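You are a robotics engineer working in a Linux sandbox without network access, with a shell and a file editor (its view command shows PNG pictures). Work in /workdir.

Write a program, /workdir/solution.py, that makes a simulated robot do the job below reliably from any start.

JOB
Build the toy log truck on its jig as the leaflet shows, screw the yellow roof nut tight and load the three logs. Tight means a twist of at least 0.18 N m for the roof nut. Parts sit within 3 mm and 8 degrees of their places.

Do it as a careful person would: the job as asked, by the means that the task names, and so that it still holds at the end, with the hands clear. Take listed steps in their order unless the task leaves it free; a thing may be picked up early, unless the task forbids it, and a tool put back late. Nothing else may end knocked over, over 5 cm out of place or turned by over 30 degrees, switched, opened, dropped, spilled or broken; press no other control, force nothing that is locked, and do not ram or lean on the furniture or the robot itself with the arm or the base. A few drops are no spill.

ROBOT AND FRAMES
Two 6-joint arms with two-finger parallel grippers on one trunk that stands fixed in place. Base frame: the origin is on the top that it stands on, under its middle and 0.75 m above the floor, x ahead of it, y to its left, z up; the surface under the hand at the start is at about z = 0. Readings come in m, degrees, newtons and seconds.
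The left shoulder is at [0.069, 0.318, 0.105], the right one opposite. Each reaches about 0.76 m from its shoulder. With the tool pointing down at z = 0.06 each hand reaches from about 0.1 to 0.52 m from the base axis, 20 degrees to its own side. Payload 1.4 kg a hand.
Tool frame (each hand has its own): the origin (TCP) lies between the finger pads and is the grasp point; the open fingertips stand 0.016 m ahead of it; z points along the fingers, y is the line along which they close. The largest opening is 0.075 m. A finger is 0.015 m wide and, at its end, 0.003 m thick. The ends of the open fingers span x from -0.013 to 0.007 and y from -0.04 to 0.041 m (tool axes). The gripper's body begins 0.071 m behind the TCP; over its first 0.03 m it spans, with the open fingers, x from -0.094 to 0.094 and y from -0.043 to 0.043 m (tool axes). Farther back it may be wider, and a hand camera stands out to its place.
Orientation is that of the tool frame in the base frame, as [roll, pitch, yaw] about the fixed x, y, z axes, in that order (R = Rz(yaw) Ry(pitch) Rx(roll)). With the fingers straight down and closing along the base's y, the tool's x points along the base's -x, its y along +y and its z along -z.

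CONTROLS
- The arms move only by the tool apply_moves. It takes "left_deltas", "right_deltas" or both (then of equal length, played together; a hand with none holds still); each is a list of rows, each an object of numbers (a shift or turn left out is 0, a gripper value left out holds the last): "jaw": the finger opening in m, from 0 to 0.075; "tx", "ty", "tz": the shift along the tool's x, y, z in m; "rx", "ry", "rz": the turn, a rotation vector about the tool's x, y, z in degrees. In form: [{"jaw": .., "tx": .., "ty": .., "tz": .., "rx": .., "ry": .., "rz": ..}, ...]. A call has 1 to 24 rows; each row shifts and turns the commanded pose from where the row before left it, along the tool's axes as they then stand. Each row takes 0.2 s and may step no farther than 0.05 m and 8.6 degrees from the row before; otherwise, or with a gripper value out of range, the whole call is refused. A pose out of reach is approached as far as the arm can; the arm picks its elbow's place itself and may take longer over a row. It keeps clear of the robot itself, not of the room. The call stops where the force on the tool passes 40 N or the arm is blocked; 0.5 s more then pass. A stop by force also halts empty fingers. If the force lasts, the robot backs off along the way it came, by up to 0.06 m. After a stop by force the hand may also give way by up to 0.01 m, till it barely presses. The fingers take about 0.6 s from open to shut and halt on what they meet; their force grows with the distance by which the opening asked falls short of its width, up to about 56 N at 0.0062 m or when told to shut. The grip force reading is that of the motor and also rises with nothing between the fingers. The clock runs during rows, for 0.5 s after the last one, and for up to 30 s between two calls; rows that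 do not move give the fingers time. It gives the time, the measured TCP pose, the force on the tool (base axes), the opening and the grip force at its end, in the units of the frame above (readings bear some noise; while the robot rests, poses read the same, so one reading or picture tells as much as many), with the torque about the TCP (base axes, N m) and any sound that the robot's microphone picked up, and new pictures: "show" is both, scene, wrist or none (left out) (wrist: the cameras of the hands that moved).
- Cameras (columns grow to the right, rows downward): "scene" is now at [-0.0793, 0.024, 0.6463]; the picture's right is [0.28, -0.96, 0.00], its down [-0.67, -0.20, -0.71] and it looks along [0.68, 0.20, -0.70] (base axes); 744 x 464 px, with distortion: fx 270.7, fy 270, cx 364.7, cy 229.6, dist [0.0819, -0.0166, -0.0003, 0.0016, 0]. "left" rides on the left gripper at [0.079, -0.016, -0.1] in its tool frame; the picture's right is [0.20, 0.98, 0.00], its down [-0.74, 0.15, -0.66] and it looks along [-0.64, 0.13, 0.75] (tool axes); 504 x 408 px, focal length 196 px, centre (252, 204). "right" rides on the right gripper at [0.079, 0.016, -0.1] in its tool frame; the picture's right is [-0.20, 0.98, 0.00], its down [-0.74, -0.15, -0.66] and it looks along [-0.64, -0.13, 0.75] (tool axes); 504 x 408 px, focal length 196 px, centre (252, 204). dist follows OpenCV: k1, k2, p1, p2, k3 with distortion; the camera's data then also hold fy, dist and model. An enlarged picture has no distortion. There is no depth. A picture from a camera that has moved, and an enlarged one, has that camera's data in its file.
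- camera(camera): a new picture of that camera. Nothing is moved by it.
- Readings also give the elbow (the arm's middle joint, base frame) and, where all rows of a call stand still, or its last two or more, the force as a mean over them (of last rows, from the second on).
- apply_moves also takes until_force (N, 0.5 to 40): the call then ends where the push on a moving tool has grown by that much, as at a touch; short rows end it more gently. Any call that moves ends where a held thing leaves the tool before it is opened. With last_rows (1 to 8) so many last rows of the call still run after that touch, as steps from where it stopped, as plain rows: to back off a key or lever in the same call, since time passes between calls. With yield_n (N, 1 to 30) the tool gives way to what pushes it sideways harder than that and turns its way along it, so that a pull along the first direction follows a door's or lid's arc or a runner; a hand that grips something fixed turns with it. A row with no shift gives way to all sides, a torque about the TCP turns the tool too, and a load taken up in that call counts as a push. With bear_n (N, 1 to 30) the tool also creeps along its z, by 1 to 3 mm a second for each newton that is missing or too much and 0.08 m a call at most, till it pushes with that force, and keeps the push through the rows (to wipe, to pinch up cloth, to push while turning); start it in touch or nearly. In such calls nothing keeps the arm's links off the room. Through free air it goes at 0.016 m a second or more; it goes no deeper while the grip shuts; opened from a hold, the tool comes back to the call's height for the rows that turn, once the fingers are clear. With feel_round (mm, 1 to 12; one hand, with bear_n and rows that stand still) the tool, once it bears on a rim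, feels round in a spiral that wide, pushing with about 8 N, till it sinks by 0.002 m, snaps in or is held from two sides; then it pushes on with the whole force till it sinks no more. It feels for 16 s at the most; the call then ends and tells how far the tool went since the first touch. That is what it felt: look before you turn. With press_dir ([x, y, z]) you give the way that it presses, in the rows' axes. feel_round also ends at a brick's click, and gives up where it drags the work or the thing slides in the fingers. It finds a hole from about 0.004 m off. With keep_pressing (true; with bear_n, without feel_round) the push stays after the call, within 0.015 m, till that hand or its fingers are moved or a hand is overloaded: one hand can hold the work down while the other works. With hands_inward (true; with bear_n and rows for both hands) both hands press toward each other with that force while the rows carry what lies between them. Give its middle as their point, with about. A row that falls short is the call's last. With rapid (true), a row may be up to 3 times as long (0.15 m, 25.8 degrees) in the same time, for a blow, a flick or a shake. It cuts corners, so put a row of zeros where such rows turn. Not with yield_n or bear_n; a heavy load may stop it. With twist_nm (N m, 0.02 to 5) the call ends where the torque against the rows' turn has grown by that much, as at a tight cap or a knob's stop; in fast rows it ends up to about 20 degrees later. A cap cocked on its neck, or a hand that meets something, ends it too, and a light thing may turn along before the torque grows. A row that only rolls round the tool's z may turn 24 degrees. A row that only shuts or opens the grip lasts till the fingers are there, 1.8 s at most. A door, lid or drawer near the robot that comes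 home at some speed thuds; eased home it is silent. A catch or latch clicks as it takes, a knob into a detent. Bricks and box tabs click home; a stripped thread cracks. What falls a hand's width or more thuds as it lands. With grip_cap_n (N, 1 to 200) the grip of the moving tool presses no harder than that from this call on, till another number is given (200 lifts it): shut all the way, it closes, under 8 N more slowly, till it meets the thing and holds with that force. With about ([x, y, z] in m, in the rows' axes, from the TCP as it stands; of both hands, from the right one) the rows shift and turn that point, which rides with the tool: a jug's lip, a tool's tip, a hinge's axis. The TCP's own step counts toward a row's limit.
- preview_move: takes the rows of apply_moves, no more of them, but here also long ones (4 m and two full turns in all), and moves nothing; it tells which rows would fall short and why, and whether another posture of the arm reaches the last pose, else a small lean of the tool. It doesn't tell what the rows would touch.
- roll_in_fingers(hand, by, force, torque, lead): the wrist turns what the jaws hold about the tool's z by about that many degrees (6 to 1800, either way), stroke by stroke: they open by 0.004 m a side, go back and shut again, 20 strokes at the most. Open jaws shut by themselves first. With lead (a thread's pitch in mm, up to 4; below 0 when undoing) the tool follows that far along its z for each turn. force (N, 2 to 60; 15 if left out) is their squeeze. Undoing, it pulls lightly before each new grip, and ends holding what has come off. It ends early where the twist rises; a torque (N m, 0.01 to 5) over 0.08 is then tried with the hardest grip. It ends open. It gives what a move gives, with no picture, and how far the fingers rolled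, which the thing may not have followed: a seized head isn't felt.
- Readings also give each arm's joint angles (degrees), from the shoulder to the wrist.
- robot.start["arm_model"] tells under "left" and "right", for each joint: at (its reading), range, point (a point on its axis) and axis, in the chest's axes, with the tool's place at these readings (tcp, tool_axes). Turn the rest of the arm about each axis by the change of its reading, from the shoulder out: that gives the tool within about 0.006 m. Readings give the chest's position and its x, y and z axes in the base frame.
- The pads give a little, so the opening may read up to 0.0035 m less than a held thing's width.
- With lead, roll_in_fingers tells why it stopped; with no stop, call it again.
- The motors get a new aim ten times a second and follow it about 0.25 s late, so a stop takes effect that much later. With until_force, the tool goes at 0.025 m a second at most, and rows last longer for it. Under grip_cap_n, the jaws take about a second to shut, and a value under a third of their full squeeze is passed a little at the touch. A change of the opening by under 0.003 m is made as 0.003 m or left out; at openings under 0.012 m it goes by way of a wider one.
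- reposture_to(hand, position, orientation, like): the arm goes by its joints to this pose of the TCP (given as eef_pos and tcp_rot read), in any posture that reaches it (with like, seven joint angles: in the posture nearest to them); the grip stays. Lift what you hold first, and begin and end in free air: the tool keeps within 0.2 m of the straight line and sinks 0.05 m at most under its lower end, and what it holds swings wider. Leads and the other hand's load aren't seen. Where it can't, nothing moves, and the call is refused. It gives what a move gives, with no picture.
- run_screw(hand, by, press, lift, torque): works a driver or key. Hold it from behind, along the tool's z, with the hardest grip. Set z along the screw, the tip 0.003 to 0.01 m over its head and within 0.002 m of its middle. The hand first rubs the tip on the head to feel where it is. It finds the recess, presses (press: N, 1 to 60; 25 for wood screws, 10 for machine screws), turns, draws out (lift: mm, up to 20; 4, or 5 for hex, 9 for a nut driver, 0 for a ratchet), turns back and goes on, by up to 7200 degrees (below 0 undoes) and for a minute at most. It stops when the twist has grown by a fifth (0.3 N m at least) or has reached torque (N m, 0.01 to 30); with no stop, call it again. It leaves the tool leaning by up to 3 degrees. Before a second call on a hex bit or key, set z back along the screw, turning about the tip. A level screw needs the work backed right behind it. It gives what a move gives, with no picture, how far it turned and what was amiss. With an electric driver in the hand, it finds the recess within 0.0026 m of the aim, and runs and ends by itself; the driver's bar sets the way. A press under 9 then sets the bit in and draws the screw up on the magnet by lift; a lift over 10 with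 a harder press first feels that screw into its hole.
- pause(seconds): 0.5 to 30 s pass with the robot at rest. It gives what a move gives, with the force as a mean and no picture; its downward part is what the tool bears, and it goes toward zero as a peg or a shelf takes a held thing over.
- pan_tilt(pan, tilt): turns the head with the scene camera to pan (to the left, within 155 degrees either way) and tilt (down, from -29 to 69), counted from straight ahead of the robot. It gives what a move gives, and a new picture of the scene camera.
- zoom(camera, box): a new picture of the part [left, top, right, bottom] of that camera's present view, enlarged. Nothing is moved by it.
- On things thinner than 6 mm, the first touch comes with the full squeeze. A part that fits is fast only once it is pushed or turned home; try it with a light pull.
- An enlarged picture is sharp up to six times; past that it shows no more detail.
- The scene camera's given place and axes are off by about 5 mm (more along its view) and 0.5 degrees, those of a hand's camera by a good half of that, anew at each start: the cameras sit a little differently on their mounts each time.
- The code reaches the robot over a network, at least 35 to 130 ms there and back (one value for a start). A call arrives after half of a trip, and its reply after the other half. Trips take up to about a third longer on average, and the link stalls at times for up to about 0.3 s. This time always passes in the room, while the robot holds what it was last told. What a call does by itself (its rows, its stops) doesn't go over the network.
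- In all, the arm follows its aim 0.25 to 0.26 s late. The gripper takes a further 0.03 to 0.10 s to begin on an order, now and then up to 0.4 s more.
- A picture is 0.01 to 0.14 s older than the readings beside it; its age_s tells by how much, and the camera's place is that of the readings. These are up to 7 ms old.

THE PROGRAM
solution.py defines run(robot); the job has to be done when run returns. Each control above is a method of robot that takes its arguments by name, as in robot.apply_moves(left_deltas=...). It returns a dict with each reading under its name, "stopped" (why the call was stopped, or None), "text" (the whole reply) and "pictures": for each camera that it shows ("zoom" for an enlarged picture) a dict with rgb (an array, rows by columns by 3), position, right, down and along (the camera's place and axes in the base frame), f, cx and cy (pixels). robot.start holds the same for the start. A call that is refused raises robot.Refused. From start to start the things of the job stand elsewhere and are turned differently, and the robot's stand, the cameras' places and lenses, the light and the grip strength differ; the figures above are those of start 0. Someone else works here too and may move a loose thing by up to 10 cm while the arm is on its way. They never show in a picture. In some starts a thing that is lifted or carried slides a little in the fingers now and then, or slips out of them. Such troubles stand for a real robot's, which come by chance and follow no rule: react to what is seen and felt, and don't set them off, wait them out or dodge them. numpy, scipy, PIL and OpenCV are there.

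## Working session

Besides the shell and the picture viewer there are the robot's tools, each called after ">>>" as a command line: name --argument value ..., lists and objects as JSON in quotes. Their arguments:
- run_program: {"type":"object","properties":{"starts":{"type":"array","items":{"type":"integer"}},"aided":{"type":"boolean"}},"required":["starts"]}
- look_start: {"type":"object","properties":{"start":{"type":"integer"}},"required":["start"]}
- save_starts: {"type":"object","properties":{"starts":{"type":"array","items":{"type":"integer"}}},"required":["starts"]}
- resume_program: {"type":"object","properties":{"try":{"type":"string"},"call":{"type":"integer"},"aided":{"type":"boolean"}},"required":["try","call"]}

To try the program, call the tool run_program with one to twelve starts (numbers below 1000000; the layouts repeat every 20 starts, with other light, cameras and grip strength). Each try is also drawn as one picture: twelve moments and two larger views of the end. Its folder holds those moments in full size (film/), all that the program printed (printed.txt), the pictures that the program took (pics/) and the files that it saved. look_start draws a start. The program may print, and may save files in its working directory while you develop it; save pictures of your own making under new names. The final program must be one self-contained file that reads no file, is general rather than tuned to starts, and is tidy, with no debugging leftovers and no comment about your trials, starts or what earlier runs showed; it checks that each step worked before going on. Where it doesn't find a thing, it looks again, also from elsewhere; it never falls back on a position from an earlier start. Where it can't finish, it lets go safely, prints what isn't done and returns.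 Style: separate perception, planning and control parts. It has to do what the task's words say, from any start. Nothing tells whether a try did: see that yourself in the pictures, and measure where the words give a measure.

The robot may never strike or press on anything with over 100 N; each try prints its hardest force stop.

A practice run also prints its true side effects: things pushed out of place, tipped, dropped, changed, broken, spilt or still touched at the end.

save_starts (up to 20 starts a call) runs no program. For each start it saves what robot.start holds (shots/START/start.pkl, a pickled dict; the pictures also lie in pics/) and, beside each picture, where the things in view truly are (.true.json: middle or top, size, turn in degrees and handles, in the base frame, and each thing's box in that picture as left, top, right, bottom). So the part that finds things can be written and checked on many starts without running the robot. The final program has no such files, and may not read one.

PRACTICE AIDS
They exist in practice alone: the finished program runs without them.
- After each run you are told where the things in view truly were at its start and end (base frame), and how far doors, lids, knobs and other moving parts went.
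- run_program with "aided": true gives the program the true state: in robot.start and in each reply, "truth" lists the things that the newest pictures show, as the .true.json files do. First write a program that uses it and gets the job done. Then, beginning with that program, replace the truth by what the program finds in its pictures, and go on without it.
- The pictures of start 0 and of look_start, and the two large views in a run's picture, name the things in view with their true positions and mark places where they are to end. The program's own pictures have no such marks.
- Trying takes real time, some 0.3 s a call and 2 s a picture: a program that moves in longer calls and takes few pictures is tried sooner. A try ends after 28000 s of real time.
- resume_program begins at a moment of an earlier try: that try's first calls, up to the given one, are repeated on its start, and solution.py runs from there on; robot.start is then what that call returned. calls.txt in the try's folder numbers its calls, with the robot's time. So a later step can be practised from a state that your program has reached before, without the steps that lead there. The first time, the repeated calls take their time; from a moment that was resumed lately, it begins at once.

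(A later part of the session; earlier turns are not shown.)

```bash
cd /workdir && cat src/a_geometry.py src/f_kinematics.py src/g_belief.py
```

```text
"""Builds the toy log truck on its jig.

Perception fits measured models of the parts to the edges in the pictures, planning picks grasps and
paths with the arm's own model, and control closes the loop with the hand camera and the sense of touch.
"""
import itertools
from dataclasses import dataclass, field
from functools import cached_property, lru_cache

import cv2
import numpy as np
from numpy.lib.stride_tricks import sliding_window_view
from scipy.linalg import block_diag
from scipy.spatial import ConvexHull
from scipy.spatial.transform import Rotation

MM = 0.001
DEG = np.pi / 180
X, Y, Z = np.eye(3)


# ======================================================================================================
# Geometry: poses are 4 x 4 matrices, in metres and radians
# ======================================================================================================

def unit(vector):
    return vector / np.maximum(np.linalg.norm(vector, axis=-1, keepdims=True), 1e-12)


def cross(a, b):
    return np.array([a[1] * b[2] - a[2] * b[1], a[2] * b[0] - a[0] * b[2], a[0] * b[1] - a[1] * b[0]])


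def skew(v):
    return np.array([[0, -v[2], v[1]], [v[2], 0, -v[0]], [-v[1], v[0], 0]])


def rotation(vector):
    return cv2.Rodrigues(np.asarray(vector, float))[0]


def rotation_vector(matrix):
    return Rotation.from_matrix(matrix[:3, :3]).as_rotvec()


def rotation_between(a, b):
    """The shortest turn that takes direction a to direction b."""
    axis = np.cross(a, b)
    return rotation(unit(axis) * np.arctan2(np.linalg.norm(axis), a @ b))


def angle_between(a, b):
    return np.arctan2(np.linalg.norm(np.cross(a, b)), a @ b)


def frame(position=(0, 0, 0), axes=np.eye(3)):
    pose = np.eye(4)
    pose[:3, :3], pose[:3, 3] = axes, position
    return pose


def turn(axis, angle):
    return frame(axes=rotation(np.asarray(axis) * angle))


def inverse(pose):
    return frame(-pose[:3, :3].T @ pose[:3, 3], pose[:3, :3].T)


def transform(pose, points):
    return np.asarray(points) @ pose[:3, :3].T + pose[:3, 3]


def shifted(pose, shift):
    return frame(pose[:3, 3] + shift, pose[:3, :3])


def nudged(pose, step):
    """The pose shifted by step[:3] and turned about its own origin by step[3:], both in the outer axes."""
    return frame(pose[:3, 3] + step[:3], rotation(step[3:]) @ pose[:3, :3])


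def turned_about(pose, point, vector):
    """The pose turned about a point by a rotation vector."""
    return frame(point, rotation(vector)) @ frame(-point) @ pose


def difference(goal, pose):
    """The step for which nudged(pose, step) is the goal."""
    return np.r_[goal[:3, 3] - pose[:3, 3], rotation_vector(goal[:3, :3] @ pose[:3, :3].T)]


def distance(goal, pose):
    """How far apart two poses are: (metres, radians)."""
    step = difference(goal, pose)
    return np.linalg.norm(step[:3]), np.linalg.norm(step[3:])


def carry(lever):
    """Turns a step about one point into the same step about the point that lies `lever` farther."""
    matrix = np.eye(6)
    matrix[:3, 3:] = -skew(lever)
    return matrix


def spread(millimetres, degrees):
    """The covariance of a step with these standard deviations, each one number or three."""
    return np.diag(np.r_[np.broadcast_to(millimetres, 3) * MM, np.broadcast_to(degrees, 3) * DEG] ** 2)


def raised(poses, height):
    """A pose, or a stack of poses, shifted straight up."""
    poses = poses.copy()
    poses[..., 2, 3] += height
    return poses


def corners(middle, half_size):
    return np.asarray(middle) + np.array(list(itertools.product((-1, 1), repeat=3))) * half_size


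def heading(pose):
    return np.arctan2(pose[1, 0], pose[0, 0])


# ======================================================================================================
# The arm's model
# ======================================================================================================

LEAST_BEND = 11 * DEG


def angle_about(axis, a, b):
    """The turn about an axis that brings a into line with b; a and b may be stacks of vectors."""
    return np.arctan2(np.sum((a @ skew(axis).T) * b, -1), np.sum(a * b, -1) - (a @ axis) * (b @ axis))


def spin(axis, angles, vectors):
    """Stacks of vectors turned about an axis by their angles."""
    along = (vectors @ axis)[..., None] * axis
    return along + (vectors - along) * np.cos(angles)[..., None] + vectors @ skew(axis).T * np.sin(angles)[..., None]


class Kinematics:
    """Six joints: a turn about the upright, three parallel pitches, and two wrist axes that meet."""

    def __init__(self, model, chest):
        self.used = [i for i, axis in enumerate(model["axis"]) if any(axis)]
        self.rest = np.array(model["at"])[self.used] * DEG
        self.limits = np.array(model["range"])[self.used] * DEG
        self.points = transform(chest, np.array(model["point"])[self.used])
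        self.axes = unit(np.array(model["axis"])[self.used]) @ chest[:3, :3].T
        self.tool = chest @ frame(model["tcp"], Rotation.from_matrix(np.transpose(model["tool_axes"])).as_matrix())
        self.wrist = self.points[5] + self.axes[5] * (self.axes[5] @ (self.points[4] - self.points[5]))
        self.base = self.points[0]
        self.upper, self.lower = np.diff(self.points[1:4], axis=0)
        self.bend = angle_about(self.axes[1], self.upper, self.lower)
        self.limits[2, int(self.bend < 0)] = self.rest[2] - self.bend + np.sign(self.bend) * LEAST_BEND

    def joint_motion(self, joint, change):
        axes = rotation(self.axes[joint] * change)
        return frame(self.points[joint] - axes @ self.points[joint], axes)

    def links(self, joints):
        """How far each link has moved from where it lies in the model."""
        motions = [self.joint_motion(i, change) for i, change in enumerate(joints - self.rest)]
        return list(itertools.accumulate(motions, np.matmul))

    def forward(self, joints):
        return self.links(joints)[-1] @ self.tool

    def screws(self, joints):
        """A point on each joint's axis, and the axis."""
        links = self.links(joints)
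        points = np.array([transform(link, point) for link, point in zip(links, self.points)])
        return points, np.array([link[:3, :3] @ axis for link, axis in zip(links, self.axes)])

    def inverse(self, poses):
        """The joint angles with the elbow up for a pose or a stack of poses; beyond its length the arm is straight."""
        motions = poses @ inverse(self.tool)
        upright, normal, bend, roll = self.axes[[0, 1, 4, 5]]
        wrist = motions[..., :3, :3] @ self.wrist + motions[..., :3, 3] - self.base
        swing = angle_about(upright, self.wrist - self.base, wrist)
        aimed, sideways = (spin(upright, -swing, motions[..., :3, :3] @ axis) for axis in (roll, bend))
        pitch = angle_about(normal, roll, aimed)
        bent = angle_about(bend, roll, spin(normal, -pitch, aimed))
        rolled = angle_about(roll, bend, spin(bend, -bent, spin(normal, -pitch, sideways)))
        upper, lower = self.upper, self.lower
        span = spin(upright, -swing, wrist) + self.base - self.points[1] - spin(normal, pitch, self.wrist - self.points[3])
        cosine = (np.sum(span ** 2, -1) - upper @ upper - lower @ lower) / (2 * np.sqrt((upper @ upper) * (lower @ lower)))
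        elbow = np.sign(self.bend) * np.arccos(np.clip(cosine, -1, 1)) - self.bend
        shoulder = angle_about(normal, upper + spin(normal, elbow, lower), span)
        joints = self.rest + np.stack([swing, shoulder, elbow, pitch - shoulder - elbow, bent, rolled], -1)
        return (joints + np.pi) % (2 * np.pi) - np.pi

    def margin(self, joints):
        """The least angle left to a joint's end."""
        return np.minimum(joints - self.limits[:, 0], self.limits[:, 1] - joints).min(-1)

    def limbs(self):
        """Rough shapes of the foot, the upper arm and the forearm, each with the link that carries it."""
        def limb(start, end, radius):
            axes, length = rotation_between(Z, unit(end - start)), np.linalg.norm(end - start) / MM
            rod = turned([(radius, -radius * 0.7), (radius, length + radius * 0.7)], corners=8)
            return Shape().solid(transform(frame(start / MM, axes), rod), "black")

        foot = self.base * (1, 1, 0)
        return [(limb(foot, foot + Z * self.points[1, 2], 50), 0), (limb(self.points[1], self.points[2], 45), 1),
                (limb(self.points[2], self.points[3], 55), 2), (limb(self.points[3], self.wrist, 40), 3)]


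def tool_axes(facing, lean=0.0):
    """Fingers down, the camera looking along `facing`, and the fingers leaning that way by `lean`."""
    return rotation(Z * facing) @ rotation(-Y * lean) @ np.diag([-1.0, 1.0, -1.0])


# ======================================================================================================
# Perception: one Kalman filter over the cameras, the arm's errors and the poses of all things
# ======================================================================================================

class Node:
    """An uncertain pose in its parent's frame, or in the base frame if it has no parent."""

    def __init__(self, pose, parent=None):
        self.pose, self.parent, self.span = pose, parent, None

    def world(self):
        return self.pose if self.parent is None else self.parent.world() @ self.pose

    def twists(self):
        """What each of the node's unknowns does to its pose, as a step about the base's origin."""
        axes = np.eye(3) if self.parent is None else self.parent.world()[:3, :3]
        return carry(-self.world()[:3, 3]) @ block_diag(axes, axes)

    def correct(self, step):
        self.pose = nudged(self.pose, step)


class Thing(Node):
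    def __init__(self, kind, pose, parent=None):
        super().__init__(pose, parent)
        self.kind, self.shape = kind, kind.shape
        self.missed, self.supports = 0, {}

    def middle(self):
        return transform(self.world(), self.shape.middle)

    def surroundings(self):
        return transform(self.world(), corners(self.shape.middle, np.ptp(self.shape.points, axis=0) / 2 + 8 * MM))


class Hand(Node):
    """The true tool pose. Each joint is off its reading by a fixed offset, by sag and by some wandering play."""
    OFFSET, SAG, PLAY = np.full(6, 2.0 * DEG), np.full(6, 4 * DEG), np.array([0.35, 0.3, 0.3, 0.4, 0.4, 0.4]) * DEG

    def __init__(self, kinematics, reading):
        super().__init__(reading)
        self.kinematics, self.joints, self.errors = kinematics, kinematics.inverse(reading), np.zeros(18)

    def effect(self, joints):
        points, axes = self.kinematics.screws(joints)
        weight = transform(self.kinematics.forward(joints), (-0.03, 0, -0.1))
        return np.hstack([np.eye(6), np.diag(np.sum(axes * np.cross(weight - points, -Z), 1)), np.eye(6)])

    def true_joints(self):
        return self.joints + self.effect(self.joints) @ self.errors

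    def twists(self):
        points, axes = self.kinematics.screws(self.true_joints())
        return np.vstack([np.cross(points, axes).T, axes.T]) @ self.effect(self.joints)

    def correct(self, step):
        self.errors += step
        self.pose = self.kinematics.forward(self.true_joints())

    def joints_for(self, poses):
        """What the joints must read for the tool to truly be at a pose, or at a stack of poses."""
        joints = self.kinematics.inverse(poses)
        return joints - self.effect(joints if joints.ndim == 1 else self.joints) @ self.errors


class Belief:
    def __init__(self):
        self.nodes, self.covariance = [], np.zeros((0, 0))

    def add(self, node, covariance):
        node.span = slice(len(self.covariance), len(self.covariance) + len(covariance))
        self.nodes.append(node)
        self.covariance = block_diag(self.covariance, covariance)
        return node

    def reset(self, node, pose, parent, covariance):
        node.pose, node.parent = pose, parent
        self.covariance[node.span, :] = self.covariance[:, node.span] = 0
        self.covariance[node.span, node.span] = covariance

    def loosen(self, node, covariance):
        self.covariance[node.span, node.span] += covariance

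    def shake(self, hand, angle):
        """Allows for the joints' giving way under a load."""
        play = slice(hand.span.stop - 6, hand.span.stop)
        self.covariance[play, play] += np.eye(6) * angle ** 2

    def move_hand(self, hand, reading):
        """Takes a new reading; the farther the joints went, the less of their play is still known."""
        joints = hand.kinematics.inverse(reading)
        moved = np.abs(joints - hand.joints)
        kept = np.exp(-moved / (6 * DEG) - moved.sum() / (60 * DEG) - 0.005)
        play = slice(hand.span.stop - 6, hand.span.stop)
        self.covariance[play, :] *= kept[:, None]
        self.covariance[:, play] *= kept
        self.covariance[play, play] += np.diag(hand.PLAY ** 2 * (1 - kept ** 2))
        hand.joints = joints
        hand.correct(np.r_[np.zeros(12), (kept - 1) * hand.errors[12:]])

    def rates(self, node, viewer):
        """How the unknowns move a node as it is seen from another."""
        rates = np.zeros((6, len(self.covariance)))
        for sign, link in ((1, node), (-1, viewer)):
            while link is not None:
                rates[:, link.span] += sign * link.twists()
                link = link.parent
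        return carry(node.world()[:3, 3]) @ rates

    def expect(self, node, viewer):
        rates = self.rates(node, viewer)
        return Fit(node.world(), rates @ self.covariance @ rates.T + spread(0.01, 0.01))

    def absorb(self, node, viewer, fit):
        """Takes in a fit that was made with expect(node, viewer) as its prior."""
        rates, prior = self.rates(node, viewer), self.expect(node, viewer)
        gain = self.covariance @ rates.T @ np.linalg.inv(prior.spread)
        viewpoint = viewer.world()
        for _ in range(2):
            step = gain @ difference(fit.pose, viewpoint @ inverse(viewer.world()) @ node.world())
            for other in self.nodes:
                other.correct(step[other.span])
        self.covariance -= gain @ (prior.spread - fit.spread) @ gain.T
        self.covariance = (self.covariance + self.covariance.T) / 2


def tool_reading(reply, side="left"):
    return frame(reply[f"{side}_eef_pos"], Rotation.from_euler("xyz", reply[f"{side}_tcp_rot"], degrees=True).as_matrix())


def camera_reading(picture):
    axes = np.column_stack([picture["right"], picture["down"], picture["along"]])
    return frame(picture["position"], Rotation.from_matrix(axes).as_matrix())


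class Bench:
    """All that is known: the working hand, the cameras, and the things found so far.

    The hand camera sees a held thing with the same error each time: `semblance` is where it seems to be.
    """

    def __init__(self, start):
        chest = frame(start["chest position"], np.transpose(start["chest axes"]))
        self.kinematics = Kinematics(start["arm_model"]["left"], chest)
        self.limbs = self.kinematics.limbs()
        self.idle_hand = hand_shape(0.075), tool_reading(start, "right")
        self.mount = inverse(tool_reading(start)) @ camera_reading(start["pictures"]["left"])
        self.belief = Belief()
        self.hand = self.belief.add(Hand(self.kinematics, tool_reading(start)),
                                    np.diag(np.r_[Hand.OFFSET, Hand.SAG, Hand.PLAY] ** 2))
        self.cameras = {"left": self.belief.add(Node(self.mount, self.hand), spread(3, 0.35)),
                        "scene": self.belief.add(Node(camera_reading(start["pictures"]["scene"])), spread(5, 0.5))}
        self.semblance = self.belief.add(Node(np.eye(4)), spread(0, 0))
        self.opening = start["left_width"]
        self.things = []

    def add(self, kind, pose, covariance, parent=None):
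        self.things.append(self.belief.add(Thing(kind, pose, parent), covariance))
        return self.things[-1]

    def put_in_hand(self, thing, pose, covariance):
        self.belief.reset(thing, pose, self.hand, covariance)
        eye = transform(inverse(pose), self.mount[:3, 3])
        self.belief.reset(self.semblance, np.eye(4), thing, model_error(thing.shape.probes, eye, 0.12 * MM, np.zeros(3)))

    def forget(self, thing):
        self.things.remove(thing)

    def all(self, kind):
        return [thing for thing in self.things if thing.kind is kind]

    def one(self, kind):
        return next(iter(self.all(kind)), None)

    def loose(self, kind):
        return [thing for thing in self.all(kind) if thing.parent is None]

    def held(self):
        return next((thing for thing in self.things if thing.parent is self.hand), None)

    def bodies(self, *without):
        return [(thing.shape, thing.world()) for thing in self.things if thing not in without]

    def obstacles(self, without):
        return self.bodies(without, self.one(MAT)) + [self.idle_hand]

    def ground(self):
        return [(TABLE, np.eye(4))] + [(mat.shape, mat.pose) for mat in self.all(MAT)]

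    def own_limbs(self, hand_pose):
        """The working arm's foot and upper arm, with the hand at a pose."""
        links = self.kinematics.links(self.kinematics.inverse(hand_pose))
        return [(shape, links[index]) for shape, index in self.limbs[:2]]

    def seat_pose(self, seat):
        return self.one(seat.base).world() @ seat.pose

    def robot_screens(self, camera):
        """The robot's own parts that can come into a camera's view."""
        screens = [(hand_shape(round(self.opening, 3), camera == "scene"), self.hand.pose)]
        if camera == "scene":
            links = self.kinematics.links(self.hand.true_joints())
            screens += [(shape, links[index]) for shape, index in self.limbs]
        return screens

    def level(self, point):
        """The height of the mat or the table under a point."""
        local = transform(inverse(self.one(MAT).pose), point)
        return MAT_TOP * MM if np.all(np.abs(local[:2]) < np.array(MAT_SIZE) * MM / 2) else 0.0
```

```bash
cd /workdir && cat src/h_eyes.py
```

```text
# ======================================================================================================
# Perception: taking pictures and keeping the bench up to date with them
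# ======================================================================================================

CONFIRMED = 0.42
SLIPPED = spread((4, 0.6, 4), (1.5, 7, 1.5))
PUSHED = spread((4, 4, 2), (1.5, 1.5, 4))


class Eyes:
    def __init__(self, robot, bench):
        self.robot, self.bench, self.belief = robot, bench, bench.belief
        self.lenses = {camera: robot.start["pictures"][camera] for camera in bench.cameras}
        self.mat_colours = {}

    def zoom_box(self, camera, points):
        """The part of the camera's whole picture that holds the points."""
        lens = self.lenses[camera]
        size = np.array(lens["rgb"].shape[1::-1])
        if points is None:
            return [0, 0, *size.tolist()]
        local = transform(inverse(self.bench.cameras[camera].world()), points)
        local[:, 2] = np.maximum(local[:, 2], 0.6 * np.linalg.norm(local[:, :2], axis=1))
        matrix = np.array([[lens["f"], 0, lens["cx"]], [0, lens.get("fy", lens["f"]), lens["cy"]], [0, 0, 1]])
        pixels = cv2.projectPoints(local, np.zeros(3), np.zeros(3), matrix, np.float64(lens.get("dist", np.zeros(5))))[0]
        low, high = np.clip(pixels.min((0, 1)), 0, size), np.clip(pixels.max((0, 1)), 0, size)
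        half = size / 2 * np.clip(((high - low) / size).max(), 1 / 6 if camera == "scene" else 1 / 3.5, 1)
        middle = np.clip((low + high) / 2, half, size - half)
        return [int(value) for value in np.r_[middle - half, middle + half]]

    def picture(self, camera, points=None):
        """A new view in balanced colours, enlarged to the points if any are given."""
        bench = self.bench
        picture = self.robot.zoom(camera=camera, box=self.zoom_box(camera, points))["pictures"]["zoom"]
        if camera == "left":
            self.belief.move_hand(bench.hand, camera_reading(picture) @ inverse(bench.mount))
        view, mat = View.of(picture, bench.cameras[camera].world()), bench.one(MAT)
        colour = mat and mat_colour(view, mat.pose, self.screens(camera, mat))
        if colour is not None:
            self.mat_colours[camera] = colour
        return view.balanced(self.mat_colours.get(camera, MAT_COLOUR))

    def screens(self, camera, thing=None):
        return self.bench.bodies(thing, self.bench.one(MAT)) + self.bench.robot_screens(camera)

    def aim_head(self, point):
        scene = self.bench.cameras["scene"]
        sight = point - scene.pose[:3, 3]
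        tilt = np.clip(np.arctan2(-sight[2], np.hypot(*sight[:2])) / DEG, -29, 69)
        picture = self.robot.pan_tilt(pan=float(np.arctan2(sight[1], sight[0]) / DEG), tilt=float(tilt))["pictures"]["scene"]
        pose = camera_reading(picture) @ inverse(camera_reading(self.lenses["scene"])) @ scene.pose
        self.lenses["scene"] = picture
        self.belief.reset(scene, pose, None, spread(5, 0.5))

    def sight(self, view, camera, thing, doubt=None):
        """Measures a thing in a view. With `doubt` it may also have jumped by about that much."""
        viewer, screens = self.bench.cameras[camera], self.screens(camera, thing)
        seen = self.bench.semblance if thing.parent is viewer.parent is self.bench.hand else thing
        view.pose = viewer.world()
        fit = align(view, thing.shape, self.belief.expect(seen, viewer), screens)
        if doubt is not None and fit.count and fit.support < 0.9 * thing.supports.get(camera, 1):
            before = self.belief.covariance.copy()
            self.belief.loosen(thing, doubt)
            second = align(view, thing.shape, self.belief.expect(seen, viewer), screens)
            if second.count > 20 and second.support > max(fit.support + 0.05 + 0.7 / second.count ** 0.5, CONFIRMED):
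                fit = second
            else:
                self.belief.covariance = before
        if fit.support > CONFIRMED:
            self.belief.absorb(seen, viewer, fit)
            thing.missed, thing.supports[camera] = 0, fit.support
        elif fit.count > 40 and fit.support < 0.25:
            thing.missed += 1
        view.pose = viewer.world()
        return fit

    def locate_hand(self, view):
        """Fits all resting things as one body, since one alone could be taken for its like: whether they were found."""
        bench, belief, whole = self.bench, self.belief, Shape()
        mat, viewer, held = bench.one(MAT), bench.cameras["left"], bench.held()
        for thing in bench.things:
            if thing is not held and thing.kind not in (JIG, LEAFLET):
                whole.include(thing.shape, inverse(mat.pose) @ thing.world())
        screens = bench.robot_screens("left") + ([(held.shape, held.world())] if held else [])
        before = belief.covariance.copy()
        for doubt in (0, 1.5 * DEG, 3 * DEG):
            belief.shake(bench.hand, doubt)
            prior = belief.expect(mat, viewer)
            fit = align(view, whole, prior, screens)
            if fit.support > CONFIRMED:
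                fit.spread = np.linalg.inv(np.linalg.inv(prior.spread) + np.linalg.inv(fit.spread + spread(2, 0.4)))
                belief.absorb(mat, viewer, fit)
                view.pose = viewer.world()
                return True
        belief.covariance = before
        return False

    def look(self, camera, points=None, watched=(), landmarks=5):
        """Takes a picture and measures the watched things and the most prominent others: their fits."""
        view = self.picture(camera, points)
        return self.study(view, camera, watched, landmarks)

    def study(self, view, camera, watched=(), landmarks=5):
        prominence = {}
        for thing in self.bench.things:
            if thing.kind not in (JIG, LEAFLET) and not thing.missed:
                pixels, depths = view.project(transform(thing.world(), thing.shape.probes[::4]))
                prominence[thing] = np.sum((view.contains(pixels) & (depths > 0)) / depths ** 2) / (1 + 9 * (thing.kind is MAT))
        others = sorted((thing for thing in prominence if prominence[thing] and thing not in watched), key=prominence.get)
        fits = {}
        for thing in sorted([*others[::-1][:landmarks], *watched], key=lambda thing: -prominence.get(thing, 0)):
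            doubt = {None: PUSHED, self.bench.hand: SLIPPED}.get(thing.parent) if thing in watched else None
            fits[thing] = self.sight(view, camera, thing, doubt)
        return fits

    def calibrate_mount(self):
        """Finds where the hand camera sits from the outline of the empty fingers."""
        bench, camera = self.bench, self.bench.cameras["left"]
        shape = finger_shape(bench.opening)
        view = self.picture("left", transform(bench.hand.pose, shape.points))
        fit = align(view, shape, self.belief.expect(bench.hand, camera), ())
        if fit.support > CONFIRMED:
            self.belief.absorb(bench.hand, camera, fit)
        return fit.support > CONFIRMED

    def find_mat(self):
        """Finds the mat and turns the head to it."""
        for _ in range(2):
            found = find_mat(self.picture("scene"))
            if found is None:
                return False
            self.aim_head(found[0][:3, 3])
        self.mat_colours["scene"] = found[1]
        self.bench.add(MAT, found[0], spread((8, 8, 0.1), (0.02, 0.02, 1.5)))
        self.look("scene")
        return True

    def find_leaflet(self):
        """Looks for the leaflet behind the mat."""
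        view, mat = self.picture("scene"), self.bench.one(MAT)
        places = [mat.pose @ frame((MAT_SIZE[0] * MM / 2 + 0.03, y, 0)) for y in np.arange(-0.4, 0.45, 0.1)]
        priors = [Fit(pose, spread((20, 35, 0.3), (0.2, 0.2, 2))) for pose in places]
        best = max((align(view, LEAFLET.shape, prior, self.screens("scene")) for prior in priors), key=lambda fit: fit.support)
        if best.support > CONFIRMED:
            self.bench.add(LEAFLET, best.pose, spread(3, 0.5))

    def candidates(self, view, camera, kind):
        """(score, fit) for each place in a view where a thing of this kind may lie."""
        bench, screens = self.bench, self.screens(camera)
        rim = Shape().solid(block(*np.outer(np.add(MAT_SIZE, 40), (-0.5, 0.5)), (0, 40)), "mat")
        zone = view.silhouette(rim.solids, bench.one(MAT).pose) | (camera == "left" or kind.paint not in ("wood", "pine"))
        found = []
        for rest in kind.rests:
            for fit in detect(view, kind, rest, bench.level, zone, screens):
                whole = view.contains(view.project(transform(fit.pose, kind.shape.points))[0]).mean()
                painted = paint_cover(view, kind, fit.pose)
                found.append((fit.support * whole * min(painted / 0.6, 1) * fit.count / (fit.count + 3) - rest.rarity, fit))
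        return found

    def is_free(self, kind, pose):
        """Whether a thing at this pose would lie neither in another nor in the place of one of its kind."""
        others = [thing for thing in self.bench.things if thing.kind is not MAT and (kind, thing.kind) != (STAKE, RACK)]
        middle = transform(pose, kind.shape.middle)
        return (gap(kind.shape, pose, [(thing.shape, thing.world()) for thing in others]) > -3 * MM
                and all(np.linalg.norm(thing.middle() - middle) > 7 * MM for thing in others if thing.kind is kind))

    def adopt(self, views, camera, kind, least_score):
        """Adds the best-looking things of a kind to the bench, as far as some are missing."""
        bench = self.bench
        found = [(*candidate, view) for view in views for candidate in self.candidates(view, camera, kind)]
        for score, fit, view in sorted(found, key=lambda item: -item[0]):
            if score > least_score and len(bench.all(kind)) < kind.count and self.is_free(kind, fit.pose):
                thing = bench.add(kind, fit.pose, RESTING)
                if kind is CHASSIS:
                    bench.add(JIG, np.eye(4), spread(1, 0.5), thing)
                self.sight(view, camera, thing)

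    def survey(self, kinds, least_score=0.5):
        """Searches the mat and its surroundings, through the scene camera, for missing things of these kinds."""
        mat = self.bench.one(MAT)
        views = [self.picture("scene", transform(mat.pose, corners((0, y, 0.02), (0.23, 0.2, 0.02))))
                 for y in np.linspace(-0.33, 0.33, 4)]
        for view in views:
            self.study(view, "scene")
        for kind in kinds:
            for view in views:
                view.pose = self.bench.cameras["scene"].world()
            if len(self.bench.all(kind)) < kind.count:
                self.adopt(views, "scene", kind, least_score)
```

```bash
cd /workdir && cat src/k_job.py
```

```text
# ======================================================================================================
# Control: the job
# ======================================================================================================

KINDS = (CHASSIS, RACK, CAB, DECK, WHEELS, HOOD, ROOF, NUT, STACK, STAKE, LOG)
LOOKOUTS = ((75, 0.33), (-45, 0.38), (5, 0.34))
HOVER, ENTRY, PRESS = 3 * MM, 7 * MM, 4 * MM
SWAYS = np.array([1.5, 2.0, 2.5, 3.0]) * MM
NUDGED = spread((0.4, 0.4, 0.02), (0.02, 0.02, 0.2))
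SNUG, TIGHT = 0.12, 0.4
MOST_ATTEMPTS = 12


class Builder:
    def __init__(self, robot):
        self.bench = Bench(robot.start)
        self.belief, self.hand = self.bench.belief, self.bench.hand
        self.eyes, self.planner, self.arm = Eyes(robot, self.bench), Planner(self.bench), Arm(robot, self.bench)
        self.seated, self.grasp = {}, None

    # ---- Getting about and finding things ----

    def travel(self, pose):
        self.arm.follow(self.planner.route(pose))

    def back_off(self, height):
        self.arm.follow(self.planner.way_up(height))

    def go_to_lookout(self, azimuth, reach, height=0.21, lean=20):
        place = self.bench.kinematics.base * (1, 1, 0) + rotation(Z * azimuth * DEG) @ (reach, 0, height)
        self.travel(frame(place, tool_axes(azimuth * DEG, lean * DEG)))

    def get_to_know_the_bench(self):
        eyes = self.eyes
        for lookout in LOOKOUTS:
            self.go_to_lookout(*lookout)
            if self.bench.one(MAT) is None:
                if not eyes.find_mat():
                    continue
                eyes.find_leaflet()
            eyes.survey(KINDS)
            eyes.look("left", landmarks=9)
        if self.bench.one(CHASSIS) is None:
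            raise Mishap("the chassis is not to be seen")
        self.go_to_lookout(0, 0.25, 0.185, 10)
        eyes.look("left", landmarks=9)
        for opening in (0.025, 0.075):
            self.arm.jaw(opening)
            eyes.calibrate_mount()

    def keep_track(self):
        """Forgets loose things that no longer show in their places, and looks for all that is missing."""
        bench = self.bench
        for kind in KINDS[1:]:
            for thing in bench.loose(kind):
                if thing.missed:
                    bench.forget(thing)
        if any(len(bench.all(kind)) < kind.count for kind in KINDS):
            self.eyes.survey(KINDS)

    def find(self, kind):
        """A loose thing of a kind; it is searched for if none is known."""
        bench, eyes = self.bench, self.eyes
        self.keep_track()
        for lookout in LOOKOUTS:
            if not bench.loose(kind):
                self.go_to_lookout(*lookout)
                eyes.survey([kind])
            if not bench.loose(kind):
                eyes.adopt([eyes.picture("left")], "left", kind, 0.5)
        if not bench.loose(kind):
            raise Mishap(f"no loose {kind.name} is to be seen")
        return min(bench.loose(kind), key=lambda thing: np.linalg.norm(thing.middle() - bench.kinematics.base))

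    # ---- Taking ----

    def watch_loose(self, thing, *framings):
        """Measures a loose thing from close by, and forgets it if it is gone."""
        fits = [self.eyes.look("left", points, [thing])[thing] for points in framings]
        if max(fit.support for fit in fits) < CONFIRMED:
            self.bench.forget(thing)
            raise Mishap(f"the {thing.kind.name} is no longer where it was")

    def take(self, thing, grasp):
        arm, hand = self.arm, self.hand
        planned, tool = thing.world(), thing.world() @ grasp.tool

        def above(height):
            return self.within_reach(raised(thing.kind.twin(thing.world(), planned) @ grasp.tool, height))

        arm.jaw(grasp.opening(TAKING_ROOM))
        self.travel(above(LIFT))
        self.watch_loose(thing, None, thing.surroundings())
        length, angle = distance(above(0), tool)
        if length > 10 * MM or angle > 10 * DEG:
            raise Mishap(f"the {thing.kind.name} lies otherwise than it seemed")
        arm.settle(above(LIFT), 2 * MM)
        for height, points in ((11 * MM, None), (0, thing.surroundings())):
            if arm.lower(above(height), 15 * MM, 5 * MM) > 5 * MM:
                raise Mishap(f"the fingers met something on their way to the {thing.kind.name}")
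            self.watch_loose(thing, points)
        arm.settle(above(0), MM, 2)
        held = inverse(hand.pose) @ thing.kind.twin(thing.world(), planned)
        self.grip(thing, grasp)
        point = transform(held, grasp.point)
        square_up = rotation_between(held[:3, :3] @ grasp.tool[:3, 1], Y)
        held = frame(point * (1, 0, 1), square_up) @ frame(-point) @ held
        lever = carry(held[:3, 3] - point)
        self.bench.put_in_hand(thing, held, lever @ spread((0.6, 0.3, 0.6), (0.6, 1.2, 0.6)) @ lever.T)
        thing.supports, self.grasp = {}, grasp
        arm.follow([self.within_reach(raised(hand.pose, height)) for height in (LIFT / 2, LIFT)])
        self.watch_held(thing)
        self.check_hold(thing)

    def within_reach(self, pose, pivot=None):
        return self.planner.leaned(pose, pose[:3, 3] if pivot is None else pivot, 2 * DEG)

    def grips(self, grasp):
        return -4.5 * MM < self.bench.opening - grasp.width < 2.5 * MM

    def grip(self, thing, grasp):
        self.arm.jaw(0)
        if not self.grips(grasp):
            raise Mishap(f"the fingers did not close on the {thing.kind.name}")

    def watch_held(self, thing, base=None, spot=None):
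        """Measures the held thing, and with it the part that it goes onto."""
        if not self.grips(self.grasp):
            raise Mishap(f"the {thing.kind.name} slipped")
        watched = [thing] if base is None else [base, thing]
        self.eyes.look("left", None, watched)
        if spot is not None:
            self.eyes.look("left", corners(spot, 0.022), watched, 2)
            self.eyes.look("scene", corners(spot, 0.05), watched, 3)

    def check_hold(self, thing):
        """Has the way planned anew if the thing no longer lies between the pads as was planned."""
        length, angle = distance(self.grasp.slid(thing).tool, self.grasp.tool)
        if length > 5 * MM or angle > 7 * DEG:
            self.grasp = self.grasp.slid(thing)
            raise Mishap(f"the {thing.kind.name} slid in the fingers")

    # ---- Leaving ----

    def hand_over(self, thing, seat, transfer, height):
        """The hand pose that has the held thing at a height above its seat."""
        goal = raised(thing.kind.twin(self.bench.seat_pose(seat), transfer.hand @ thing.pose), height)
        return self.within_reach(goal @ inverse(thing.pose), goal[:3, 3])

    def off_seat(self, thing, seat, point=None):
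        """The step from a seat to where a thing is, in the axes of the seat's base, about its middle or another point."""
        local = frame(thing.shape.middle if point is None else point)
        step = difference(thing.world() @ local, thing.kind.twin(self.bench.seat_pose(seat), thing.world()) @ local)
        return (step.reshape(2, 3) @ self.bench.one(seat.base).world()[:3, :3]).ravel()

    def height_over(self, thing, seat):
        return self.off_seat(thing, seat, np.multiply(seat.lead, MM))[2]

    def watch_seat(self, thing, seat, height):
        self.belief.loosen(self.bench.one(CHASSIS), NUDGED)
        self.belief.shake(self.hand, 0.12 * DEG)
        self.watch_held(thing, self.bench.one(seat.base), self.bench.seat_pose(seat)[:3, 3] + Z * (height + 8 * MM))

    def line_up(self, thing, seat, transfer, height):
        for _ in range(4):
            self.check_hold(thing)
            self.arm.settle(self.hand_over(thing, seat, transfer, height), tries=2)
            self.watch_seat(thing, seat, height)
            miss = difference(self.hand_over(thing, seat, transfer, height), self.hand.pose)
            if np.linalg.norm(miss[:2]) < MM and np.linalg.norm(miss[3:]) < DEG:
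                break

    def pass_gate(self, thing, seat, transfer, gate):
        """Lines the thing up just above a height where it must enter, and eases it in."""
        for attempt, sway in enumerate(SWAYS):
            self.line_up(thing, seat, transfer, gate + HOVER)
            self.arm.wiggle(self.hand_over(thing, seat, transfer, gate - ENTRY - attempt * 1.5 * MM), sway)
            self.watch_seat(thing, seat, gate - ENTRY)
            if self.height_over(thing, seat) < gate - 4.2 * MM:
                return
            self.arm.follow([raised(self.hand.pose, gate + HOVER - self.off_seat(thing, seat)[2])])
        raise Mishap(f"the {seat.name} does not go in")

    def slide_down(self, thing, seat, transfer, height, tolerance):
        """Lowers a thing that has entered, looking now and then; where it is held up it is wiggled.

        The last few millimetres are left to its weight if they do not come with one wiggle.
        """
        sways, sway = iter(SWAYS), 0
        while (remaining := self.height_over(thing, seat) - height) > tolerance:
            stage = height + max(remaining - 25 * MM, 0)
            goal = self.hand_over(thing, seat, transfer, stage or -PRESS)
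            if sway:
                self.check_hold(thing)
                self.arm.wiggle(goal, sway)
                tolerance = max(tolerance, 3.5 * MM)
            else:
                self.arm.lower(goal, 13 * MM, 2 * PRESS)
            self.watch_seat(thing, seat, stage)
            held_up = self.height_over(thing, seat) - stage > tolerance
            sway = next(sways, None) if held_up else 0
            if sway is None:
                raise Mishap(f"the {seat.name} sticks on its way down")

    def part_with(self, thing, parent):
        """From now on the held thing is taken to rest on another, or on the bench if that is None."""
        pose = thing.world() if parent is None else inverse(parent.world()) @ thing.world()
        self.belief.reset(thing, pose, parent, spread(1, 1))
        thing.supports, self.grasp = {}, None

    def open_fingers(self, room=LEAVING_ROOM):
        self.arm.jaw(round(min(self.bench.opening + MM + 2 * room, 0.075), 3))

    def let_go(self):
        self.arm.ease(self.hand.pose)
        self.open_fingers()
        self.back_off(35 * MM)

    def put_on_seat(self, thing, seat, transfer):
        gates = [gate * MM for gate in seat.gates]
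        self.travel(self.hand_over(thing, seat, transfer, gates[0] + 10 * MM))
        self.watch_seat(thing, seat, gates[0] + 10 * MM)
        if seat.screwed:
            return self.start_thread(thing, seat, transfer, gates[0])
        for gate in gates:
            if gate < gates[0]:
                self.slide_down(thing, seat, transfer, gate + HOVER + 2 * MM, 4 * MM)
            self.pass_gate(thing, seat, transfer, gate)
        self.slide_down(thing, seat, transfer, seat.drop * MM, 2.5 * MM if seat.drop else 1.3 * MM)
        self.part_with(thing, self.bench.one(CHASSIS))
        self.let_go()

    def put_on_mat(self, thing, transfer):
        def above(height):
            goal = raised(thing.kind.twin(transfer.destination, transfer.hand @ thing.pose), height)
            return self.within_reach(goal @ inverse(thing.pose))

        self.travel(above(LIFT))
        for height, stride, give in ((10 * MM, 10 * MM, 4 * MM), (-1.5 * MM, 3 * MM, 2 * MM)):
            self.eyes.look("left", None, [thing])
            self.arm.lower(above(height), stride, give)
        self.part_with(thing, None)
        self.let_go()
        self.bench.forget(thing)

    def sits(self, thing, seat, rise=0.0):
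        """Whether a thing that was let go is on its seat, or up to `rise` above it; if not it counts as loose."""
        chassis = self.bench.one(CHASSIS)
        nominal = inverse(chassis.world()) @ thing.kind.twin(self.bench.seat_pose(seat), thing.world())
        self.belief.loosen(chassis, NUDGED)
        self.belief.reset(thing, raised(nominal, rise / 2), chassis, spread((1.2, 1.2, 1.2 + rise / 3 / MM), 1.2))
        views = (("left", None), ("left", thing.surroundings()), ("scene", thing.surroundings()))
        support = max(self.eyes.look(camera, points, [thing])[thing].support for camera, points in views)
        miss = self.off_seat(thing, seat)
        height = np.clip(miss[2], 0, rise)
        if support < CONFIRMED or np.linalg.norm(miss[:3] - Z * height) > 2.8 * MM or np.linalg.norm(miss[3:]) > 6 * DEG:
            self.belief.reset(thing, thing.world(), None, spread(2, 2))
            thing.missed = int(support < CONFIRMED)
            return False
        level = raised(nudged(nominal, difference(thing.pose, nominal) * (1, 1, 0, 0, 0, 1)), height)
        self.belief.reset(thing, level, chassis, spread((0.4, 0.4, 0.2), (0.2, 0.2, 0.4)))
        return True

    # ---- The nut ----

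    def start_thread(self, nut, seat, transfer, gate):
        """Sets the nut on the post's tip and screws it on from there."""
        self.line_up(nut, seat, transfer, gate + HOVER)
        self.arm.lower(self.hand_over(nut, seat, transfer, gate - PRESS), 3 * MM, PRESS)
        self.watch_seat(nut, seat, gate)
        height = self.height_over(nut, seat)
        if height > gate + 1.5 * MM or np.linalg.norm(self.off_seat(nut, seat)[:2]) > 4 * MM:
            raise Mishap(f"the {seat.name} is not on the post")
        self.part_with(nut, self.bench.one(CHASSIS))
        self.belief.reset(nut, raised(seat.pose, height), nut.parent, spread((0.2, 0.2, 0.6), 0.2))
        self.screw_down(nut, seat, transfer)

    def return_to_nut(self, nut, seat):
        """Takes hold of a nut that is already on the thread, and screws it on from there."""
        grip = self.planner.grip_in_place(nut, seat)
        self.arm.jaw(grip.grasp.opening(4.5 * MM))
        self.travel(self.within_reach(raised(self.hand_at_nut(nut, grip), 25 * MM)))
        self.watch_nut(nut)
        self.arm.lower(self.hand_at_nut(nut, grip), 15 * MM, 5 * MM)
        self.arm.settle(self.hand_at_nut(nut, grip))
        self.grip(nut, grip.grasp)
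        self.screw_down(nut, seat, grip)

    def hand_at_nut(self, nut, grip, angle=0.0):
        return turned_about(shifted(grip.hand, nut.world()[:3, 3] - grip.destination[:3, 3]), nut.middle(), Z * angle)

    def watch_nut(self, nut):
        self.belief.loosen(self.bench.one(CHASSIS), NUDGED)
        self.belief.loosen(nut, spread((0, 0, 0.5), 0))
        self.belief.shake(self.hand, 0.12 * DEG)
        for camera in ("left", "scene"):
            self.eyes.look(camera, corners(nut.middle(), 0.045), [nut], 3)

    def turn_round_nut(self, nut, grip, goal, stride, sink=0.0, **options):
        """Turns the hand about the post to an angle: the angle that it gets to."""
        def angle():
            return difference(self.hand.pose, self.hand_at_nut(nut, grip))[5]

        angles = np.linspace(angle(), goal, int(abs(goal - angle()) / stride) + 2)[1:]
        self.arm.follow([raised(self.hand_at_nut(nut, grip, angle), -sink) for angle in angles], smooth=False, **options)
        return angle()

    def screw_down(self, nut, seat, grip):
        """Turns the gripped nut stroke by stroke till it is snug on the roof, and then tightens it."""
        arm, snug, lobe = self.arm, False, 2 * np.pi / NUT_LOBES
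        for _ in range(24):
            last, first = self.planner.stroke(self.hand_at_nut(nut, grip), nut.middle())
            if snug:
                while arm.twist() < TIGHT and angle > last + 4 * DEG:
                    self.turn_round_nut(nut, grip, angle := angle - 4 * DEG, np.inf, free=False)
                if arm.twist() >= TIGHT:
                    return self.let_go()
            else:
                stride = (8 if self.height_over(nut, seat) > 2.5 * MM else 4) * DEG
                angle = self.turn_round_nut(nut, grip, last, stride, MM, free=False, twist_nm=SNUG)
                stopped = arm.reply["stopped"]
                self.watch_nut(nut)
                snug = stopped and self.height_over(nut, seat) < 1.5 * MM
            arm.jaw(grip.grasp.opening(4.5 * MM))
            angle += (first - angle) // lobe * lobe
            self.turn_round_nut(nut, grip, angle, 8 * DEG)
            self.watch_nut(nut)
            arm.settle(self.hand_at_nut(nut, grip, angle), MM, 2)
            self.grip(nut, grip.grasp)
        raise Mishap(f"the {seat.name} does not get tight")

    # ---- The steps ----

    def install(self, seat):
        """Brings a part to its seat, or one hop nearer."""
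        thing = self.bench.one(seat.kind)
        if seat.screwed and thing and thing.parent is self.bench.one(CHASSIS):
            self.return_to_nut(thing, seat)
        else:
            thing = self.bench.held() or self.find(seat.kind)
            transfer = self.planner.transfer(thing, seat, self.grasp)
            if self.grasp is None:
                self.take(thing, transfer.grasp)
            if not transfer.direct:
                return self.put_on_mat(thing, transfer)
            self.put_on_seat(thing, seat, transfer)
        if not self.sits(thing, seat):
            raise Mishap(f"the {seat.name} does not sit in its place")
        self.seated[seat] = thing

    def recover(self, seat, keep_hold):
        """Gets the hand out into free air after a mishap; a part that it still holds is kept or set down on the mat."""
        thing, clear = self.bench.held(), (seat.gates[0] + 10) * MM
        if thing is None:
            self.open_fingers()
            return self.back_off(LIFT)
        at_seat = np.linalg.norm(self.off_seat(thing, seat)[:2]) < 15 * MM and self.height_over(thing, seat) < clear + 5 * MM
        if self.bench.opening < 3 * MM:
            self.part_with(thing, None)
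            self.back_off(LIFT)
            if not at_seat:
                self.bench.forget(thing)
            elif self.sits(thing, seat, seat.screwed * (seat.gates[0] + 1) * MM) and not seat.screwed:
                self.seated[seat] = thing
            return
        if at_seat:
            self.travel(self.hand_over(thing, seat, Transfer(self.grasp, self.hand.pose, None, True), clear))
        if not (keep_hold and self.grips(self.grasp)):
            self.put_on_mat(thing, self.planner.setting_down(thing, self.grasp))

    def complete(self, seat):
        """Tries a step till it has worked, or has been tried too often."""
        for attempt in range(1, MOST_ATTEMPTS + 1):
            try:
                self.install(seat)
            except Mishap as mishap:
                print(f"{seat.name}: {mishap}")
                try:
                    self.recover(seat, keep_hold=attempt % 3 and attempt < MOST_ATTEMPTS)
                except Mishap as second:
                    print(f"{seat.name}: {second}")
            if seat in self.seated:
                return
        raise Mishap(f"the {seat.name} could not be put in its place")

    def inspect(self):
        """Looks the truck over from two sides; a part that clearly shows in neither no longer counts as seated."""
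        self.go_to_lookout(*LOOKOUTS[0])
        truck = self.bench.one(CHASSIS).surroundings()
        views = [self.eyes.look(camera, truck, self.seated.values()) for camera in self.bench.cameras]
        for seat, thing in list(self.seated.items()):
            supports = [fits[thing].support for fits in views if fits[thing].count > 25]
            if supports and max(supports) < 0.2:
                self.bench.forget(self.seated.pop(seat))

    def build(self, steps):
        self.get_to_know_the_bench()
        for _ in range(2):
            for seat in steps:
                if seat not in self.seated:
                    self.complete(seat)
            self.inspect()
            if len(self.seated) == len(steps):
                return

    def withdraw(self):
        """Sets down whatever is still held, and lifts the hand clear."""
        thing = self.bench.held()
        if thing is not None:
            self.put_on_mat(thing, self.planner.setting_down(thing, self.grasp))
        self.back_off(LIFT)


def run(robot):
    builder, steps = Builder(robot), leaflet_steps()
    for action in (lambda: builder.build(steps), builder.withdraw):
        try:
            action()
        except (Mishap, robot.Refused) as trouble:
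            print(f"Stopped: {trouble}")
    undone = [seat.name for seat in steps if seat not in builder.seated]
    print(f"Not done: {', '.join(undone)}." if undone else "The truck is built, its roof nut is tight and the logs are loaded.")
```

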